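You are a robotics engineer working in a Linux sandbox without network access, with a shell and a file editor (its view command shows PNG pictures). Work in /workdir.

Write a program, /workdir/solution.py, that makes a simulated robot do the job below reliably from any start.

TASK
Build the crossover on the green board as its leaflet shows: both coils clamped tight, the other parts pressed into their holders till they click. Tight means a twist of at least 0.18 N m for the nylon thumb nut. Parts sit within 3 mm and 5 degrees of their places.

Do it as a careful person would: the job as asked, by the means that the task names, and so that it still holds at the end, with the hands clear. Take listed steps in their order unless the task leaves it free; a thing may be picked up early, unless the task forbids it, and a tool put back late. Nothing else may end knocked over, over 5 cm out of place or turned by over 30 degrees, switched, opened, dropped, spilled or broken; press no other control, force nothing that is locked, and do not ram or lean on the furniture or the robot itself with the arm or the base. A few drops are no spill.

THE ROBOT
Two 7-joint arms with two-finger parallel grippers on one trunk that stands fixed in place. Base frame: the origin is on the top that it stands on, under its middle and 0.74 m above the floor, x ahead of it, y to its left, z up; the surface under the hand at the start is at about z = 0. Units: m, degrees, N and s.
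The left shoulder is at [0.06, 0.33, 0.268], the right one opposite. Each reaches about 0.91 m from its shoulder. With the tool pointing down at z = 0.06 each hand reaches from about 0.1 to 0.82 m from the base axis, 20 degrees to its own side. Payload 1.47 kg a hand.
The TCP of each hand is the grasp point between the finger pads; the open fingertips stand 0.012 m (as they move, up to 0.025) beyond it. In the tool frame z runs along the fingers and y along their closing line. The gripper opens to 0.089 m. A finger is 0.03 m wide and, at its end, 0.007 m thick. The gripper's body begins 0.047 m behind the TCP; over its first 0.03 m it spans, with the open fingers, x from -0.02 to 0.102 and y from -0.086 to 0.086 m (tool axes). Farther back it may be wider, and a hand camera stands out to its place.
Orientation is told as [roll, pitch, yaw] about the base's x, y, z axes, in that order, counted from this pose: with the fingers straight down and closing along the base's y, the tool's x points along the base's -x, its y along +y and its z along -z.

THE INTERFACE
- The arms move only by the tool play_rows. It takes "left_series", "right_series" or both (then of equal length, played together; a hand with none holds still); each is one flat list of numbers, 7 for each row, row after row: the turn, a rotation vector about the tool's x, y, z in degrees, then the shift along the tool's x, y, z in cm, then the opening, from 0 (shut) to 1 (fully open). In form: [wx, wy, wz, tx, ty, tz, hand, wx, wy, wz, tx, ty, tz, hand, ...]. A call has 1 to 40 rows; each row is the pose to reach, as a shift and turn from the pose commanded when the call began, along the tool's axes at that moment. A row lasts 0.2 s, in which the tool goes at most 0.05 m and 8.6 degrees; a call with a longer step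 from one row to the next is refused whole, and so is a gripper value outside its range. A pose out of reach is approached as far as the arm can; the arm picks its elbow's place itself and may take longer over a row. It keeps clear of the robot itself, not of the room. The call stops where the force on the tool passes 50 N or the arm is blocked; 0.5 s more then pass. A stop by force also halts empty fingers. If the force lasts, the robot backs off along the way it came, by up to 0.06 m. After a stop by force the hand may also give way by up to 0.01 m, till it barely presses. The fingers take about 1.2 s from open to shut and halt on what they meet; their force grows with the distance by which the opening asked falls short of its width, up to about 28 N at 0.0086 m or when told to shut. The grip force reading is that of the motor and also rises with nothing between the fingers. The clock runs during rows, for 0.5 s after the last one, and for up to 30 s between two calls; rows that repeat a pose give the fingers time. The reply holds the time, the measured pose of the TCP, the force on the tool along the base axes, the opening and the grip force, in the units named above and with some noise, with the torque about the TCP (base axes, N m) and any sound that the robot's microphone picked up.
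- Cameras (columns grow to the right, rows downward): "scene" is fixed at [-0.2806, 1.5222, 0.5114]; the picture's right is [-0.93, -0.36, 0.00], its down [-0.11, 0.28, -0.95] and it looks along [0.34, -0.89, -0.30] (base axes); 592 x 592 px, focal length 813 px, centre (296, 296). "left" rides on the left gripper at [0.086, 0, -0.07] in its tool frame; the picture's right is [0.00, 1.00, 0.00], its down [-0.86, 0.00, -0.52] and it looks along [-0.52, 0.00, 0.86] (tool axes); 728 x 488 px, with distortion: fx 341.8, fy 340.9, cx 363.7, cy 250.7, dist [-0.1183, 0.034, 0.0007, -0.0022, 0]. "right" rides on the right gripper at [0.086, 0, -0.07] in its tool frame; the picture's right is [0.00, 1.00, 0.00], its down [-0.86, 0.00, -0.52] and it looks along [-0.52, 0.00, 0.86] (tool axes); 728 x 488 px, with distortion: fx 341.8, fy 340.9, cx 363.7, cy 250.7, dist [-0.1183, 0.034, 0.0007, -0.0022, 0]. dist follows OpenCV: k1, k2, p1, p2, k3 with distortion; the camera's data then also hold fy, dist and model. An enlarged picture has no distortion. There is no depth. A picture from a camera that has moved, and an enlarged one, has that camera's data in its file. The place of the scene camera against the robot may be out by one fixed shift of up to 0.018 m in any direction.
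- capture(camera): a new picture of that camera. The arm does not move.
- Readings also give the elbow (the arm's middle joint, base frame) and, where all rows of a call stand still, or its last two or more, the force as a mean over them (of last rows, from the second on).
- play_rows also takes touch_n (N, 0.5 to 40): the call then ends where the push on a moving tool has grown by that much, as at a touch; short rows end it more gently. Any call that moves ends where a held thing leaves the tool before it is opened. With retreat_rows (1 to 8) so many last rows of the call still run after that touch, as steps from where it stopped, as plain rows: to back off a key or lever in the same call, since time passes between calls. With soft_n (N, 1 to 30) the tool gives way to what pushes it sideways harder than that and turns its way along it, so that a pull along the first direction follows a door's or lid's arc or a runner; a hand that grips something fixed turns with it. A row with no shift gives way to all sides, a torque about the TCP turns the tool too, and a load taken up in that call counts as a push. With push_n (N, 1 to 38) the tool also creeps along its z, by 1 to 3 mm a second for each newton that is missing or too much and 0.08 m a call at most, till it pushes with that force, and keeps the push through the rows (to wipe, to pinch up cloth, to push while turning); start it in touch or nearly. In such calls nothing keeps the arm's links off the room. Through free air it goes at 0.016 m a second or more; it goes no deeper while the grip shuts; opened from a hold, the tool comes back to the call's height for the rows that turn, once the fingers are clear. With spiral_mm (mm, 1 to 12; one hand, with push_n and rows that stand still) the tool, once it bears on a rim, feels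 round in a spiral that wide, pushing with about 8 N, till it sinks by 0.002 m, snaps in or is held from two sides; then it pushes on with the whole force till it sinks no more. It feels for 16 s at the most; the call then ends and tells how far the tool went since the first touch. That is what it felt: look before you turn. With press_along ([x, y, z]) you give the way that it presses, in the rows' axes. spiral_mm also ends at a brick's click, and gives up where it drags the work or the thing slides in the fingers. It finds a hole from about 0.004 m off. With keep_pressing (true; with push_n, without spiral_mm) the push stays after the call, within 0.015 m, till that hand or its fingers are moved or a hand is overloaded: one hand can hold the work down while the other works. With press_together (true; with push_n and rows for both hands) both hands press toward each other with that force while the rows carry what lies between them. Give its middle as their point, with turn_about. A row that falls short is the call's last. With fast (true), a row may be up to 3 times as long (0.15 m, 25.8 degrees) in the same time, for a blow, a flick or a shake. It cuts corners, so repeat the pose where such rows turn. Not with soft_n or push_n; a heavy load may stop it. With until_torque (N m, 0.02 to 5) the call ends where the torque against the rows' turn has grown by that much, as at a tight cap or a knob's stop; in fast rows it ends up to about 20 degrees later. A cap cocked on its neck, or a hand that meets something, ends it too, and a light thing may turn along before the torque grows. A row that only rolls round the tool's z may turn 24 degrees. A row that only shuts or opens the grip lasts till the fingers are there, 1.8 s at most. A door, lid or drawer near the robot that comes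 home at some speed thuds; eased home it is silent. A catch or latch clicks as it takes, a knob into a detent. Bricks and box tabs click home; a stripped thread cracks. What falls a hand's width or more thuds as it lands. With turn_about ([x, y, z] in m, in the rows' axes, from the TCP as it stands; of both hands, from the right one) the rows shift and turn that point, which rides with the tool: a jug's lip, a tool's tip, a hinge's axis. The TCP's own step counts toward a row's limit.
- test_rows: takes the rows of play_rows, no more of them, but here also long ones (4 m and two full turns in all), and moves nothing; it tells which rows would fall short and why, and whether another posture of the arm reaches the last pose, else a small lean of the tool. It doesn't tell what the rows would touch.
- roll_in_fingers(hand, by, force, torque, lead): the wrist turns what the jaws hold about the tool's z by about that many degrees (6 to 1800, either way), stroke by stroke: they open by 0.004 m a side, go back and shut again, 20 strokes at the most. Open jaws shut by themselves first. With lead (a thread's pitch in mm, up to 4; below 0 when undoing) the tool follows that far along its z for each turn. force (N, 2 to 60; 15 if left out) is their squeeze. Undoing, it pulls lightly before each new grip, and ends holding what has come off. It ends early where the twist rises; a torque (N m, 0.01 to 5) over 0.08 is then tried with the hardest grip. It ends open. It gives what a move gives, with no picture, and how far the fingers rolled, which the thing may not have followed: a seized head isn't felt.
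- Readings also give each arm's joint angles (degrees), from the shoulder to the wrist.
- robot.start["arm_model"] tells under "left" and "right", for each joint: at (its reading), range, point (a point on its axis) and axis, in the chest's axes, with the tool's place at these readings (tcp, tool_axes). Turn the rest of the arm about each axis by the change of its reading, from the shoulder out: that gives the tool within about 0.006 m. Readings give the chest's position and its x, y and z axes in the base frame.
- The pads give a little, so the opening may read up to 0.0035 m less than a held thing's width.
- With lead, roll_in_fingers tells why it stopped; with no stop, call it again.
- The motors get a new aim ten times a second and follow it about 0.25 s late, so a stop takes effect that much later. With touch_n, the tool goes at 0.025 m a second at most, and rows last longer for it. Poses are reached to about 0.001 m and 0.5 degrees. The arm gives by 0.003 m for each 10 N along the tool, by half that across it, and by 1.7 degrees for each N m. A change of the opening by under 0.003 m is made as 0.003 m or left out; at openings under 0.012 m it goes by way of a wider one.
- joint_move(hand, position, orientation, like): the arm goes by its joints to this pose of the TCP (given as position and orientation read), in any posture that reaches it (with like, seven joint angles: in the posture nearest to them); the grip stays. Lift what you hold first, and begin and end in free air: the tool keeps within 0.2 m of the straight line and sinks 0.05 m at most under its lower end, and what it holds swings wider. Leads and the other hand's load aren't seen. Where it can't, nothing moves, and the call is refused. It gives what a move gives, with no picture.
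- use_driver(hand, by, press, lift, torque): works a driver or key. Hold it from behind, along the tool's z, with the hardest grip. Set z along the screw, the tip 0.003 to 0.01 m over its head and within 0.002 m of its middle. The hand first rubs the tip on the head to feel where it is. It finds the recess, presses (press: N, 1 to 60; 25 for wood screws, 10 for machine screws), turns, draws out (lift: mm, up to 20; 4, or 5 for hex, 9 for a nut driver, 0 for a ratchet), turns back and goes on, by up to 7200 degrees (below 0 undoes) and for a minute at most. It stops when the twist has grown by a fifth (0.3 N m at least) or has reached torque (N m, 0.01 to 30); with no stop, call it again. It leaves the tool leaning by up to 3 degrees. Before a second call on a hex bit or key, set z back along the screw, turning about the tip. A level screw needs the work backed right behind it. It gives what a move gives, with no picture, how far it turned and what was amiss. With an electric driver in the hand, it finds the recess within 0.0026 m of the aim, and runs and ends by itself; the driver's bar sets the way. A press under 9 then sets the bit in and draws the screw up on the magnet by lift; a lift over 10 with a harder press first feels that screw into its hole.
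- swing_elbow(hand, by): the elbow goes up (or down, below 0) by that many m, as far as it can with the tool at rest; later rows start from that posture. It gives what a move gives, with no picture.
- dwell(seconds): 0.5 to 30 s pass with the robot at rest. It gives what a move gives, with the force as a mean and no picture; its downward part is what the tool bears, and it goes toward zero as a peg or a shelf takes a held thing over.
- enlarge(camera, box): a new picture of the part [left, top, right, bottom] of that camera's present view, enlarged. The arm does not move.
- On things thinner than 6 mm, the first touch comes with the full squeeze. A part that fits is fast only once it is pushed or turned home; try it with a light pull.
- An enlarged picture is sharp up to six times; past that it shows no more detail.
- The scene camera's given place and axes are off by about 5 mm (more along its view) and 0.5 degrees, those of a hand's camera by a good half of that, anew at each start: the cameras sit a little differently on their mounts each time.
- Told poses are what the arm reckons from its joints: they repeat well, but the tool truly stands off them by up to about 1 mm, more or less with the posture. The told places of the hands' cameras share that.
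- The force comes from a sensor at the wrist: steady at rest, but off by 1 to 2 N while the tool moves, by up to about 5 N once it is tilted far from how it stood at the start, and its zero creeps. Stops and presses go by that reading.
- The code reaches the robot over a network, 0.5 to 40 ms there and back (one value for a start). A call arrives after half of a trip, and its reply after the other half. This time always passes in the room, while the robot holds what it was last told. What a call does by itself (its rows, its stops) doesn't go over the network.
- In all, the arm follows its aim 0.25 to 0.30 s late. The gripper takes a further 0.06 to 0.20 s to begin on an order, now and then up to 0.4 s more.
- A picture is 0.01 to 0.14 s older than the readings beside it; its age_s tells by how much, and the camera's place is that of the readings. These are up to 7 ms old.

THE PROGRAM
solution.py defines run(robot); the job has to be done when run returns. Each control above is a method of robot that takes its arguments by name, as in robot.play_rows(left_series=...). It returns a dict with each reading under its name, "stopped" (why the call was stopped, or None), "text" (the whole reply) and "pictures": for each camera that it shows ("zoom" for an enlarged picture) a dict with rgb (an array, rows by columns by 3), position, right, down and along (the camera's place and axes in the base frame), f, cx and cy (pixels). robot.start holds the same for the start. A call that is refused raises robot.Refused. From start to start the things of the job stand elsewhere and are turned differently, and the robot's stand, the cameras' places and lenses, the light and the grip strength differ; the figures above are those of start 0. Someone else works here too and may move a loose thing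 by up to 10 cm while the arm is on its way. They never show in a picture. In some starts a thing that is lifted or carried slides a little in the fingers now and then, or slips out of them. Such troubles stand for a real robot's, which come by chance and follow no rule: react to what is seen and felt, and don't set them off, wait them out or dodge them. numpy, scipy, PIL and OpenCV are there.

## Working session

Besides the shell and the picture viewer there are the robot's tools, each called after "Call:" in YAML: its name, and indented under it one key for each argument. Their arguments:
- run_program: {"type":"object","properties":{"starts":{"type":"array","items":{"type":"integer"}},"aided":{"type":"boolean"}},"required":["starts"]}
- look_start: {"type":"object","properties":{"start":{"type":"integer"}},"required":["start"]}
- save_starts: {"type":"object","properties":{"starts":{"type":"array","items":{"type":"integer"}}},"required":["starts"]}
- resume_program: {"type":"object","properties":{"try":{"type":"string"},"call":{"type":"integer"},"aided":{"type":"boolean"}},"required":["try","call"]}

Start 0 reads:
t: 0.0
left_position: [0.0674, 0.7303, 0.295]
left_orientation: [0.0, 0.0, 0.1]
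left_contact_force: [0.0, 0.0, 0.0]
left_moment: [0.0, 0.0, 0.0]
left_grip_width: 0.089
left_grip_force: 0.0
left_joint angles: [-86.8, -15.1, -1.9, 121.6, -0.5, 73.6, 91.6]
left_elbow: [0.0572, 0.304, 0.5649]
right_position: [0.4568, 0.0758, 0.274]
right_orientation: [0.0, -0.1, 0.1]
right_contact_force: [0.0, 0.0, 0.0]
right_moment: [0.0, 0.0, 0.0]
right_grip_width: 0.089
right_grip_force: 0.1
right_joint angles: [41.8, 18.0, 4.6, 86.5, -1.5, 75.5, -133.4]
right_elbow: [0.1618, -0.2329, 0.531]
chest position: [0.0, 0.0, 0.268]
chest axes: [[1.0, 0.0004, 0.0], [-0.0004, 1.0, 0.0], [0.0, 0.0, 1.0]]
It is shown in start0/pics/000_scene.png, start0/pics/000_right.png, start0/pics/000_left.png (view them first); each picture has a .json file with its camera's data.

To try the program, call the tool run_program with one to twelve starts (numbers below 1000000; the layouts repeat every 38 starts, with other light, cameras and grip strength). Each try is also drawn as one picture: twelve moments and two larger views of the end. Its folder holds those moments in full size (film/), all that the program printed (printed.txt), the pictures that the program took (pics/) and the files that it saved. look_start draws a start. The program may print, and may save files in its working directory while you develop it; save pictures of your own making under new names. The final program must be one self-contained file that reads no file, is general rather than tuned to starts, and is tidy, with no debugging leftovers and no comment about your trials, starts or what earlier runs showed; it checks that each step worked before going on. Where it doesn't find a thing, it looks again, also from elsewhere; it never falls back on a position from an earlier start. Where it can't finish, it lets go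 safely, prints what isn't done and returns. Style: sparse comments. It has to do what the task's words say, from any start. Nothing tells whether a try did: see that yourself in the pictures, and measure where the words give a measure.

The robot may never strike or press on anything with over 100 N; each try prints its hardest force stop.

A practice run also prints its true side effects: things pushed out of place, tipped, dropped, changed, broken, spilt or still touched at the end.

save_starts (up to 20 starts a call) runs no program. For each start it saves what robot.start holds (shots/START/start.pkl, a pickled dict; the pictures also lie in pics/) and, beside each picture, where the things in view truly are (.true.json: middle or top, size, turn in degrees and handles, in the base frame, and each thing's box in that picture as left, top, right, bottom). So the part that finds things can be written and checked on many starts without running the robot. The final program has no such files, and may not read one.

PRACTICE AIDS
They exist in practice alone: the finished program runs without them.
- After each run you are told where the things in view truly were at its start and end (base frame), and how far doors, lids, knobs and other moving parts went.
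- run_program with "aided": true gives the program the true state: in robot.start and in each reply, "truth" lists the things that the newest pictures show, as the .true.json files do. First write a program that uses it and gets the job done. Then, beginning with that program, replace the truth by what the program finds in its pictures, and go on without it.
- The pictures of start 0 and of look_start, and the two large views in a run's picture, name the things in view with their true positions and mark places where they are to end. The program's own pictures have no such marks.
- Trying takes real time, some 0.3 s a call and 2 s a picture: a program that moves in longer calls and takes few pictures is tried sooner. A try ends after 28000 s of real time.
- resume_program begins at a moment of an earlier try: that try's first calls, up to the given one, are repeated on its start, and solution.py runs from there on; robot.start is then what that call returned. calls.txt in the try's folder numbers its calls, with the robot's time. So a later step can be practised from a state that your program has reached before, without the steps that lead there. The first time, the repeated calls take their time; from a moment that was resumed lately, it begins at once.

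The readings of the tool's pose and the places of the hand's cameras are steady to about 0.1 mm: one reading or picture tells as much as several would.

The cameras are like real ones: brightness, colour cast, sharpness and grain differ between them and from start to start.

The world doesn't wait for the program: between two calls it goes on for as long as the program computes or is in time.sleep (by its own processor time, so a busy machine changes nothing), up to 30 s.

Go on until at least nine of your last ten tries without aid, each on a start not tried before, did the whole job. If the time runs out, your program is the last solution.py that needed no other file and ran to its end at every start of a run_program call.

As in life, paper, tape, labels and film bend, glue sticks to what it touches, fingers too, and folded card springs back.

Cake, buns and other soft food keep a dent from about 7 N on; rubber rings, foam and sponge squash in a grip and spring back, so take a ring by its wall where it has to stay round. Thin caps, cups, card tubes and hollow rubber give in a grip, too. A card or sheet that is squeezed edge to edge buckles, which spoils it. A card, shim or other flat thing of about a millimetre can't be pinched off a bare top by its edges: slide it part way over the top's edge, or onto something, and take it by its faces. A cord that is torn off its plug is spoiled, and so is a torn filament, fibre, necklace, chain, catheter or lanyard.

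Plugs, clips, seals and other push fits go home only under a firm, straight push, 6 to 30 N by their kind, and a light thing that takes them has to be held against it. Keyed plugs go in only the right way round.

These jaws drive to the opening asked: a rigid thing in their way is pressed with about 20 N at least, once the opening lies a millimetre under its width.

```bash
cd /workdir; ls -laR . | head -50; cat start0/pics/*.json; nproc; free -g; python3 -c "import cv2, scipy, numpy; print(cv2.__version__, scipy.__version__, numpy.__version__)"
```

```text
.:
total 16
drwxr-xr-x  4 agent agent 4096 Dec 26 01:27 .
drwxr-xr-x 22 root  root  4096 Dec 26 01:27 ..
drwxr-xr-x  2 agent agent 4096 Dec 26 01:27 pics
drwxr-xr-x  3 agent agent 4096 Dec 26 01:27 start0

./pics:
total 8
drwxr-xr-x 2 agent agent 4096 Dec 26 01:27 .
drwxr-xr-x 4 agent agent 4096 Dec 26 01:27 ..

./start0:
total 12
drwxr-xr-x 3 agent agent 4096 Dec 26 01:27 .
drwxr-xr-x 4 agent agent 4096 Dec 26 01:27 ..
drwxr-xr-x 2 agent agent 4096 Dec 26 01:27 pics

./start0/pics:
total 1644
drwxr-xr-x 2 agent agent   4096 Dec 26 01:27 .
drwxr-xr-x 3 agent agent   4096 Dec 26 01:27 ..
-rw-r--r-- 1 agent agent    273 Jan  1  1970 000_left.json
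-rw-r--r-- 1 agent agent 462601 Jan  1  1970 000_left.png
-rw-r--r-- 1 agent agent    273 Jan  1  1970 000_right.json
-rw-r--r-- 1 agent agent 536510 Jan  1  1970 000_right.png
-rw-r--r-- 1 agent agent    200 Jan  1  1970 000_scene.json
-rw-r--r-- 1 agent agent 662283 Jan  1  1970 000_scene.png
{"position": [-0.0185, 0.7313, 0.364], "right": [-0.0022, 1.0, -0.0003], "down": [0.8561, 0.002, 0.5168], "along": [0.5168, 0.0009, -0.8561], "f": 341.8, "cx": 363.7, "cy": 250.7, "fy": 340.9, "dist": [-0.1183, 0.034, 0.0007, -0.0022, 0], "model": "radial", "age_s": 0.039}{"position": [0.3684, 0.0754, 0.3438], "right": [-0.0018, 1.0, 0.0019], "down": [0.8556, 0.0006, 0.5177], "along": [0.5177, 0.0026, -0.8556], "f": 341.8, "cx": 363.7, "cy": 250.7, "fy": 340.9, "dist": [-0.1183, 0.034, 0.0007, -0.0022, 0], "model": "radial", "age_s": 0.034}{"position": [-0.2806, 1.5222, 0.5114], "right": [-0.9323, -0.3617, 0.0], "down": [-0.1093, 0.2817, -0.9532], "along": [0.3448, -0.8887, -0.3022], "f": 813.3, "cx": 296.0, "cy": 296.0, "age_s": 0.073}2
               total        used        free      shared  buff/cache   available
Mem:               3           0           3           0           0           3
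Swap:              0           0           0
4.12.0 1.16.1 2.3.5
```

View /workdir/start0/pics/000_scene.png

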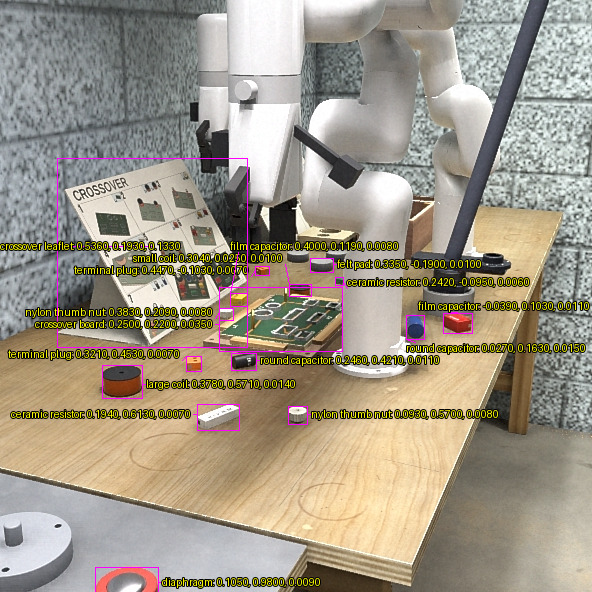

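View /workdir/start0/pics/000_right.png

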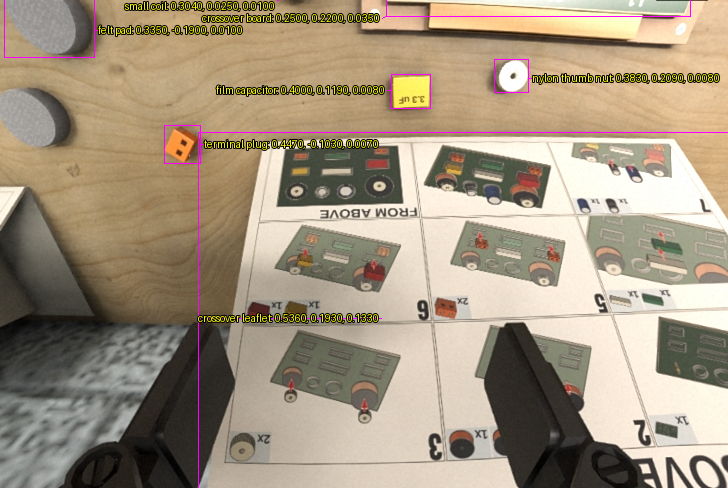

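View /workdir/start0/pics/000_left.png

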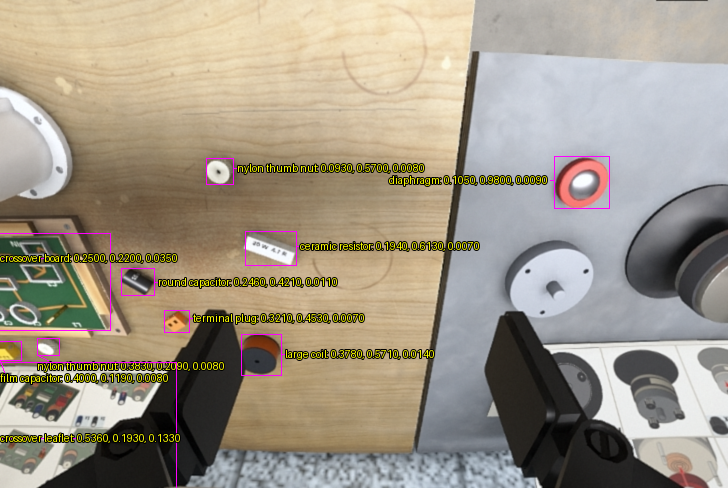

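Call:
save_starts:
  starts: [0,1,2,3,4,5,6,7,8,9,10,11,12,13,14,15,16,17,18,19]

```text
shots/0: start.pkl, pics/000_scene.true.json, pics/000_right.true.json, pics/000_left.true.json
shots/1: start.pkl, pics/000_scene.true.json, pics/000_right.true.json, pics/000_left.true.json
shots/2: start.pkl, pics/000_scene.true.json, pics/000_right.true.json, pics/000_left.true.json
shots/3: start.pkl, pics/000_scene.true.json, pics/000_right.true.json, pics/000_left.true.json
shots/4: start.pkl, pics/000_scene.true.json, pics/000_right.true.json, pics/000_left.true.json
shots/5: start.pkl, pics/000_scene.true.json, pics/000_right.true.json, pics/000_left.true.json
shots/6: start.pkl, pics/000_scene.true.json, pics/000_right.true.json, pics/000_left.true.json
shots/7: start.pkl, pics/000_scene.true.json, pics/000_right.true.json, pics/000_left.true.json
shots/8: start.pkl, pics/000_scene.true.json, pics/000_right.true.json, pics/000_left.true.json
shots/9: start.pkl, pics/000_scene.true.json, pics/000_right.true.json, pics/000_left.true.json
shots/10: start.pkl, pics/000_scene.true.json, pics/000_right.true.json, pics/000_left.true.json
shots/11: start.pkl, pics/000_scene.true.json, pics/000_right.true.json, pics/000_left.true.json
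shots/12: start.pkl, pics/000_scene.true.json, pics/000_right.true.json, pics/000_left.true.json
shots/13: start.pkl, pics/000_scene.true.json, pics/000_right.true.json, pics/000_left.true.json
shots/14: start.pkl, pics/000_scene.true.json, pics/000_right.true.json, pics/000_left.true.json
shots/15: start.pkl, pics/000_scene.true.json, pics/000_right.true.json, pics/000_left.true.json
shots/16: start.pkl, pics/000_scene.true.json, pics/000_right.true.json, pics/000_left.true.json
shots/17: start.pkl, pics/000_scene.true.json, pics/000_right.true.json, pics/000_left.true.json
shots/18: start.pkl, pics/000_scene.true.json, pics/000_right.true.json, pics/000_left.true.json
shots/19: start.pkl, pics/000_scene.true.json, pics/000_right.true.json, pics/000_left.true.json
```

Call:
look_start:
  start: 1

```text
t: 0.0
left_position: [0.369, 0.2801, 0.3569]
left_orientation: [-0.1, 0.0, 0.1]
left_contact_force: [0.0, 0.0, 0.0]
left_moment: [0.0, 0.0, 0.0]
left_grip_width: 0.0888
left_grip_force: 0.1
left_joint angles: [52.3, -38.2, -28.9, 124.0, -17.3, 90.5, -151.3]
left_elbow: [-0.0089, 0.46, 0.5269]
right_position: [0.3747, -0.1142, 0.309]
right_orientation: [0.0, 0.0, 0.0]
right_contact_force: [0.0, 0.0, 0.0]
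right_moment: [0.0, 0.0, 0.0]
right_grip_width: 0.0888
right_grip_force: 0.1
right_joint angles: [50.6, -19.6, -13.7, 122.7, -4.7, 76.4, -141.2]
right_elbow: [0.038, -0.377, 0.5609]
chest position: [0.0001, 0.0001, 0.2681]
chest axes: [[1.0, 0.0, 0.0], [0.0, 1.0, 0.0], [0.0, 0.0, 1.0]]
pictures: runs/002_start1/pics/000_scene.png, runs/002_start1/pics/000_right.png, runs/002_start1/pics/000_left.png
```

Call:
save_starts:
  starts: [20,21,22,23,24,25,26,27,28,29,30,31,32,33,34,35,36,37]

```text
shots/20: start.pkl, pics/000_scene.true.json, pics/000_right.true.json, pics/000_left.true.json
shots/21: start.pkl, pics/000_scene.true.json, pics/000_right.true.json, pics/000_left.true.json
shots/22: start.pkl, pics/000_scene.true.json, pics/000_right.true.json, pics/000_left.true.json
shots/23: start.pkl, pics/000_scene.true.json, pics/000_right.true.json, pics/000_left.true.json
shots/24: start.pkl, pics/000_scene.true.json, pics/000_right.true.json, pics/000_left.true.json
shots/25: start.pkl, pics/000_scene.true.json, pics/000_right.true.json, pics/000_left.true.json
shots/26: start.pkl, pics/000_scene.true.json, pics/000_right.true.json, pics/000_left.true.json
shots/27: start.pkl, pics/000_scene.true.json, pics/000_right.true.json, pics/000_left.true.json
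shots/28: start.pkl, pics/000_scene.true.json, pics/000_right.true.json, pics/000_left.true.json
shots/29: start.pkl, pics/000_scene.true.json, pics/000_right.true.json, pics/000_left.true.json
shots/30: start.pkl, pics/000_scene.true.json, pics/000_right.true.json, pics/000_left.true.json
shots/31: start.pkl, pics/000_scene.true.json, pics/000_right.true.json, pics/000_left.true.json
shots/32: start.pkl, pics/000_scene.true.json, pics/000_right.true.json, pics/000_left.true.json
shots/33: start.pkl, pics/000_scene.true.json, pics/000_right.true.json, pics/000_left.true.json
shots/34: start.pkl, pics/000_scene.true.json, pics/000_right.true.json, pics/000_left.true.json
shots/35: start.pkl, pics/000_scene.true.json, pics/000_right.true.json, pics/000_left.true.json
shots/36: start.pkl, pics/000_scene.true.json, pics/000_right.true.json, pics/000_left.true.json
shots/37: start.pkl, pics/000_scene.true.json, pics/000_right.true.json, pics/000_left.true.json
```

```bash
cd /workdir; for f in shots/0/pics/*.true.json; do echo $f; python3 -c "
import json,sys
d=json.load(open('$f'))
print(type(d))
for x in (d if isinstance(d,list) else d.items()): print(x)
"; done; python3 -c "
import pickle
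d=pickle.load(open('shots/0/start.pkl','rb'))
for k,v in d.items():
    if k=='pictures':
        for c,p in v.items(): print(c,{a:(b if a!='rgb' else b.shape) for a,b in p.items()})
    else: print(k,v)
"
```

```text
shots/0/pics/000_left.true.json
<class 'dict'>
('time_s', 0.0)
('things', [{'name': 'large coil', 'centre': [0.378, 0.571, 0.014], 'size': [0.058, 0.058, 0.028], 'yaw': -75.0, 'tilt': 0, 'foot_top_z': [0.0, 0.028], 'box': [241, 334, 281, 375]}, {'name': 'small coil', 'centre': [0.304, 0.025, 0.01], 'size': [0.044, 0.044, 0.02], 'yaw': 157.0, 'tilt': 0, 'foot_top_z': [0.0, 0.02]}, {'name': 'nylon thumb nut', 'centre': [0.383, 0.209, 0.008], 'size': [0.026, 0.026, 0.016], 'yaw': -150.0, 'tilt': 0, 'foot_top_z': [0.0, 0.016], 'box': [37, 338, 59, 355]}, {'name': 'nylon thumb nut', 'centre': [0.093, 0.57, 0.008], 'size': [0.026, 0.026, 0.016], 'yaw': 161.0, 'tilt': 0, 'foot_top_z': [0.0, 0.016], 'box': [206, 158, 233, 184]}, {'name': 'ceramic resistor', 'centre': [0.194, 0.613, 0.007], 'size': [0.06, 0.014, 0.019], 'yaw': -113.0, 'tilt': 90, 'foot_top_z': [0.0, 0.014], 'box': [245, 231, 296, 265]}, {'name': 'ceramic resistor', 'centre': [0.242, -0.095, 0.006], 'size': [0.046, 0.012, 0.018], 'yaw': -6.0, 'tilt': 90, 'foot_top_z': [0.0, 0.012]}, {'name': 'terminal plug', 'centre': [0.447, -0.103, 0.007], 'size': [0.026, 0.014, 0.022], 'yaw': 143.0, 'tilt': 90, 'foot_top_z': [0.0, 0.014]}, {'name': 'terminal plug', 'centre': [0.321, 0.453, 0.007], 'size': [0.026, 0.014, 0.022], 'yaw': -58.0, 'tilt': 90, 'foot_top_z': [0.0, 0.014], 'box': [164, 310, 189, 332]}, {'name': 'film capacitor', 'centre': [-0.039, 0.103, 0.011], 'size': [0.042, 0.022, 0.032], 'yaw': 139.0, 'tilt': 90, 'foot_top_z': [0.0, 0.022]}, {'name': 'film capacitor', 'centre': [0.4, 0.119, 0.008], 'size':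 [0.032, 0.016, 0.026], 'yaw': 94.0, 'tilt': 90, 'foot_top_z': [0.0, 0.016], 'box': [-12, 341, 21, 360]}, {'name': 'round capacitor', 'centre': [0.027, 0.163, 0.015], 'size': [0.03, 0.03, 0.046], 'yaw': 19.0, 'tilt': 90, 'foot_top_z': [0.0, 0.03]}, {'name': 'round capacitor', 'centre': [0.246, 0.421, 0.011], 'size': [0.022, 0.022, 0.036], 'yaw': 140.0, 'tilt': 90, 'foot_top_z': [0.0, 0.022], 'box': [121, 268, 154, 295]}, {'name': 'crossover leaflet', 'centre': [0.536, 0.193, 0.133], 'size': [0.42, 0.193, 0.265], 'yaw': -88.0, 'tilt': 0, 'foot_top_z': [0.0, 0.265], 'box': [-24, 362, 176, 509]}, {'name': 'crossover board', 'centre': [0.25, 0.22, 0.035], 'size': [0.25, 0.16, 0.046], 'yaw': -90.0, 'tilt': 0, 'foot_top_z': [0.012, 0.058], 'box': [-20, 233, 110, 330]}, {'name': 'diaphragm', 'centre': [0.105, 0.98, 0.009], 'size': [0.058, 0.058, 0.018], 'yaw': 90.0, 'tilt': 0, 'foot_top_z': [0.0, 0.018], 'box': [554, 156, 609, 208]}, {'name': 'felt pad', 'centre': [0.335, -0.19, 0.01], 'size': [0.054, 0.054, 0.02], 'yaw': 90.0, 'tilt': 0, 'foot_top_z': [0.0, 0.02]}])
shots/0/pics/000_right.true.json
<class 'dict'>
('time_s', 0.0)
('things', [{'name': 'large coil', 'centre': [0.378, 0.571, 0.014], 'size': [0.058, 0.058, 0.028], 'yaw': -75.0, 'tilt': 0, 'foot_top_z': [0.0, 0.028]}, {'name': 'small coil', 'centre': [0.304, 0.025, 0.01], 'size': [0.044, 0.044, 0.02], 'yaw': 157.0, 'tilt': 0, 'foot_top_z': [0.0, 0.02], 'box': [281, -12, 321, -1]}, {'name': 'nylon thumb nut', 'centre': [0.383, 0.209, 0.008], 'size': [0.026, 0.026, 0.016], 'yaw': -150.0, 'tilt': 0, 'foot_top_z': [0.0, 0.016], 'box': [494, 59, 528, 92]}, {'name': 'nylon thumb nut', 'centre': [0.093, 0.57, 0.008], 'size': [0.026, 0.026, 0.016], 'yaw': 161.0, 'tilt': 0, 'foot_top_z': [0.0, 0.016]}, {'name': 'ceramic resistor',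 'centre': [0.194, 0.613, 0.007], 'size': [0.06, 0.014, 0.019], 'yaw': -113.0, 'tilt': 90, 'foot_top_z': [0.0, 0.014]}, {'name': 'ceramic resistor', 'centre': [0.242, -0.095, 0.006], 'size': [0.046, 0.012, 0.018], 'yaw': -6.0, 'tilt': 90, 'foot_top_z': [0.0, 0.012]}, {'name': 'terminal plug', 'centre': [0.447, -0.103, 0.007], 'size': [0.026, 0.014, 0.022], 'yaw': 143.0, 'tilt': 90, 'foot_top_z': [0.0, 0.014], 'box': [164, 125, 200, 163]}, {'name': 'terminal plug', 'centre': [0.321, 0.453, 0.007], 'size': [0.026, 0.014, 0.022], 'yaw': -58.0, 'tilt': 90, 'foot_top_z': [0.0, 0.014]}, {'name': 'film capacitor', 'centre': [-0.039, 0.103, 0.011], 'size': [0.042, 0.022, 0.032], 'yaw': 139.0, 'tilt': 90, 'foot_top_z': [0.0, 0.022]}, {'name': 'film capacitor', 'centre': [0.4, 0.119, 0.008], 'size': [0.032, 0.016, 0.026], 'yaw': 94.0, 'tilt': 90, 'foot_top_z': [0.0, 0.016], 'box': [391, 74, 430, 108]}, {'name': 'round capacitor', 'centre': [0.027, 0.163, 0.015], 'size': [0.03, 0.03, 0.046], 'yaw': 19.0, 'tilt': 90, 'foot_top_z': [0.0, 0.03]}, {'name': 'round capacitor', 'centre': [0.246, 0.421, 0.011], 'size': [0.022, 0.022, 0.036], 'yaw': 140.0, 'tilt': 90, 'foot_top_z': [0.0, 0.022]}, {'name': 'crossover leaflet', 'centre': [0.536, 0.193, 0.133], 'size': [0.42, 0.193, 0.265], 'yaw': -88.0, 'tilt': 0, 'foot_top_z': [0.0, 0.265], 'box': [198, 132, 743, 510]}, {'name': 'crossover board', 'centre': [0.25, 0.22, 0.035], 'size': [0.25, 0.16, 0.046], 'yaw': -90.0, 'tilt': 0, 'foot_top_z': [0.012, 0.058], 'box': [386, -12, 690, 16]}, {'name': 'diaphragm', 'centre': [0.105, 0.98, 0.009], 'size': [0.058, 0.058, 0.018], 'yaw': 90.0, 'tilt': 0, 'foot_top_z': [0.0, 0.018]}, {'name': 'felt pad', 'centre': [0.335, -0.19, 0.01], 'size': [0.054, 0.054, 0.02], 'yaw': 90.0, 'tilt': 0, 'foot_top_z':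 [0.0, 0.02], 'box': [4, -3, 94, 57]}])
shots/0/pics/000_scene.true.json
<class 'dict'>
('time_s', 0.0)
('things', [{'name': 'large coil', 'centre': [0.378, 0.571, 0.014], 'size': [0.058, 0.058, 0.028], 'yaw': -75.0, 'tilt': 0, 'foot_top_z': [0.0, 0.028], 'box': [102, 365, 142, 398]}, {'name': 'small coil', 'centre': [0.304, 0.025, 0.01], 'size': [0.044, 0.044, 0.02], 'yaw': 157.0, 'tilt': 0, 'foot_top_z': [0.0, 0.02], 'box': [289, 284, 311, 296]}, {'name': 'nylon thumb nut', 'centre': [0.383, 0.209, 0.008], 'size': [0.026, 0.026, 0.016], 'yaw': -150.0, 'tilt': 0, 'foot_top_z': [0.0, 0.016], 'box': [219, 308, 233, 320]}, {'name': 'nylon thumb nut', 'centre': [0.093, 0.57, 0.008], 'size': [0.026, 0.026, 0.016], 'yaw': 161.0, 'tilt': 0, 'foot_top_z': [0.0, 0.016], 'box': [288, 406, 307, 424]}, {'name': 'ceramic resistor', 'centre': [0.194, 0.613, 0.007], 'size': [0.06, 0.014, 0.019], 'yaw': -113.0, 'tilt': 90, 'foot_top_z': [0.0, 0.014], 'box': [197, 404, 239, 430]}, {'name': 'ceramic resistor', 'centre': [0.242, -0.095, 0.006], 'size': [0.046, 0.012, 0.018], 'yaw': -6.0, 'tilt': 90, 'foot_top_z': [0.0, 0.012], 'box': [335, 277, 343, 285]}, {'name': 'terminal plug', 'centre': [0.447, -0.103, 0.007], 'size': [0.026, 0.014, 0.022], 'yaw': 143.0, 'tilt': 90, 'foot_top_z': [0.0, 0.014], 'box': [255, 266, 269, 275]}, {'name': 'terminal plug', 'centre': [0.321, 0.453, 0.007], 'size': [0.026, 0.014, 0.022], 'yaw': -58.0, 'tilt': 90, 'foot_top_z': [0.0, 0.014], 'box': [186, 356, 201, 371]}, {'name': 'film capacitor', 'centre': [-0.039, 0.103, 0.011], 'size': [0.042, 0.022, 0.032], 'yaw': 139.0, 'tilt': 90, 'foot_top_z': [0.0, 0.022], 'box': [443, 313, 472, 333]}, {'name': 'film capacitor', 'centre': [0.4, 0.119, 0.008], 'size': [0.032, 0.016, 0.026], 'yaw': 94.0, 'tilt': 90, 'foot_top_z':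 [0.0, 0.016], 'box': [230, 293, 247, 306]}, {'name': 'round capacitor', 'centre': [0.027, 0.163, 0.015], 'size': [0.03, 0.03, 0.046], 'yaw': 19.0, 'tilt': 90, 'foot_top_z': [0.0, 0.03], 'box': [406, 315, 424, 339]}, {'name': 'round capacitor', 'centre': [0.246, 0.421, 0.011], 'size': [0.022, 0.022, 0.036], 'yaw': 140.0, 'tilt': 90, 'foot_top_z': [0.0, 0.022], 'box': [231, 353, 256, 370]}, {'name': 'crossover leaflet', 'centre': [0.536, 0.193, 0.133], 'size': [0.42, 0.193, 0.265], 'yaw': -88.0, 'tilt': 0, 'foot_top_z': [0.0, 0.265], 'box': [57, 158, 247, 347]}, {'name': 'crossover board', 'centre': [0.25, 0.22, 0.035], 'size': [0.25, 0.16, 0.046], 'yaw': -90.0, 'tilt': 0, 'foot_top_z': [0.012, 0.058], 'box': [219, 287, 342, 351]}, {'name': 'diaphragm', 'centre': [0.105, 0.98, 0.009], 'size': [0.058, 0.058, 0.018], 'yaw': 90.0, 'tilt': 0, 'foot_top_z': [0.0, 0.018], 'box': [95, 567, 158, 592]}, {'name': 'felt pad', 'centre': [0.335, -0.19, 0.01], 'size': [0.054, 0.054, 0.02], 'yaw': 90.0, 'tilt': 0, 'foot_top_z': [0.0, 0.02], 'box': [310, 258, 333, 272]}])
stopped None
text t: 0.0
left_position: [0.0674, 0.7303, 0.295]
left_orientation: [0.0, 0.0, 0.1]
left_contact_force: [0.0, 0.0, 0.0]
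left_moment: [0.0, 0.0, 0.0]
left_grip_width: 0.089
left_grip_force: 0.0
left_joint angles: [-86.8, -15.1, -1.9, 121.6, -0.5, 73.6, 91.6]
left_elbow: [0.0572, 0.304, 0.5649]
right_position: [0.4568, 0.0758, 0.274]
right_orientation: [0.0, -0.1, 0.1]
right_contact_force: [0.0, 0.0, 0.0]
right_moment: [0.0, 0.0, 0.0]
right_grip_width: 0.089
right_grip_force: 0.1
right_joint angles: [41.8, 18.0, 4.6, 86.5, -1.5, 75.5, -133.4]
right_elbow: [0.1618, -0.2329, 0.531]
chest position: [0.0, 0.0, 0.268]
chest axes: [[1.0, 0.0004, 0.0], [-0.0004, 1.0, 0.0], [0.0, 0.0, 1.0]]
t 0.0
left_position [0.0674, 0.7303, 0.295]
left_orientation [0.0, 0.0, 0.1]
left_contact_force [0.0, 0.0, 0.0]
left_moment [0.0, 0.0, 0.0]
left_grip_width 0.089
left_grip_force 0.0
left_joint angles [-86.8, -15.1, -1.9, 121.6, -0.5, 73.6, 91.6]
left_elbow [0.0572, 0.304, 0.5649]
right_position [0.4568, 0.0758, 0.274]
right_orientation [0.0, -0.1, 0.1]
right_contact_force [0.0, 0.0, 0.0]
right_moment [0.0, 0.0, 0.0]
right_grip_width 0.089
right_grip_force 0.1
right_joint angles [41.8, 18.0, 4.6, 86.5, -1.5, 75.5, -133.4]
right_elbow [0.1618, -0.2329, 0.531]
chest position [0.0, 0.0, 0.268]
chest axes [[1.0, 0.0004, 0.0], [-0.0004, 1.0, 0.0], [0.0, 0.0, 1.0]]
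scene {'position': array([-0.2806,  1.5222,  0.5114]), 'right': array([-0.9323, -0.3617,  0.    ]), 'down': array([-0.1093,  0.2817, -0.9532]), 'along': array([ 0.3448, -0.8887, -0.3022]), 'f': 813.3, 'cx': 296.0, 'cy': 296.0, 'age_s': 0.073, 'rgb': (592, 592, 3)}
right {'position': array([0.3684, 0.0754, 0.3438]), 'right': array([-0.0018,  1.    ,  0.0019]), 'down': array([8.556e-01, 6.000e-04, 5.177e-01]), 'along': array([ 0.5177,  0.0026, -0.8556]), 'f': 341.8, 'cx': 363.7, 'cy': 250.7, 'fy': 340.9, 'dist': array([-0.1183,  0.034 ,  0.0007, -0.0022,  0.    ]), 'model': 'radial', 'age_s': 0.034, 'rgb': (488, 728, 3)}
left {'position': array([-0.0185,  0.7313,  0.364 ]), 'right': array([-2.2e-03,  1.0e+00, -3.0e-04]), 'down': array([0.8561, 0.002 , 0.5168]), 'along': array([ 0.5168,  0.0009, -0.8561]), 'f': 341.8, 'cx': 363.7, 'cy': 250.7, 'fy': 340.9, 'dist': array([-0.1183,  0.034 ,  0.0007, -0.0022,  0.    ]), 'model': 'radial', 'age_s': 0.039, 'rgb': (488, 728, 3)}
arm_model {'left': {'at': [-86.8, -15.15, -1.86, 121.62, -0.48, 73.56, 91.62], 'range': [[-175.0, 175.0], [-116.0, 118.0], [-175.0, 175.0], [-3.0, 181.0], [-175.0, 175.0], [-95.0, 178.0], [-175.0, 175.0]], 'point': [[0.06, 0.33, 0.0], [0.06, 0.33, 0.0], [0.0557, 0.2536, 0.2829], [0.0569, 0.3042, 0.2966], [0.0657, 0.6545, 0.2737], [0.0657, 0.6545, 0.2737], [0.0678, 0.7304, 0.1767]], 'axis': [[0.0, 0.0, -1.0], [-0.9984, 0.0559, 0.0], [0.0146, 0.2609, -0.9653], [-0.9997, 0.0247, -0.0085], [-0.026, -0.9586, 0.2837], [-0.9996, 0.027, -0.0005], [-0.0004, 0.0007, 1.0]], 'slides': [False, False, False, False, False, False, False], 'tcp': [0.0678, 0.7303, 0.0269], 'tool_axes': [[-1.0, -0.0013, -0.0004], [-0.0013, 1.0, -0.0008], [0.0004, -0.0007, -1.0]]}, 'right': {'at': [41.81, 17.96, 4.65, 86.47, -1.51, 75.53, -133.43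], 'range': [[-175.0, 175.0], [-116.0, 118.0], [-175.0, 175.0], [-3.0, 181.0], [-175.0, 175.0], [-95.0, 178.0], [-175.0, 175.0]], 'point': [[0.06, -0.33, 0.0], [0.06, -0.33, 0.0], [0.1273, -0.2698, 0.2788], [0.1616, -0.2334, 0.2626], [0.4042, 0.0203, 0.2527], [0.4042, 0.0203, 0.2527], [0.4566, 0.0756, 0.1558]], 'axis': [[0.0, 0.0, 1.0], [-0.6667, 0.7453, 0.0], [0.2298, 0.2056, 0.9513], [-0.722, 0.6915, 0.025], [0.6656, 0.7039, -0.2482], [-0.7267, 0.6869, -0.0006], [0.0016, 0.0008, -1.0]], 'slides': [False, False, False, False, False, False, False], 'tcp': [0.4568, 0.0757, 0.006], 'tool_axes': [[-1.0, -0.0007, -0.0016], [-0.0007, 1.0, 0.0008], [0.0016, 0.0008, -1.0]]}}
```

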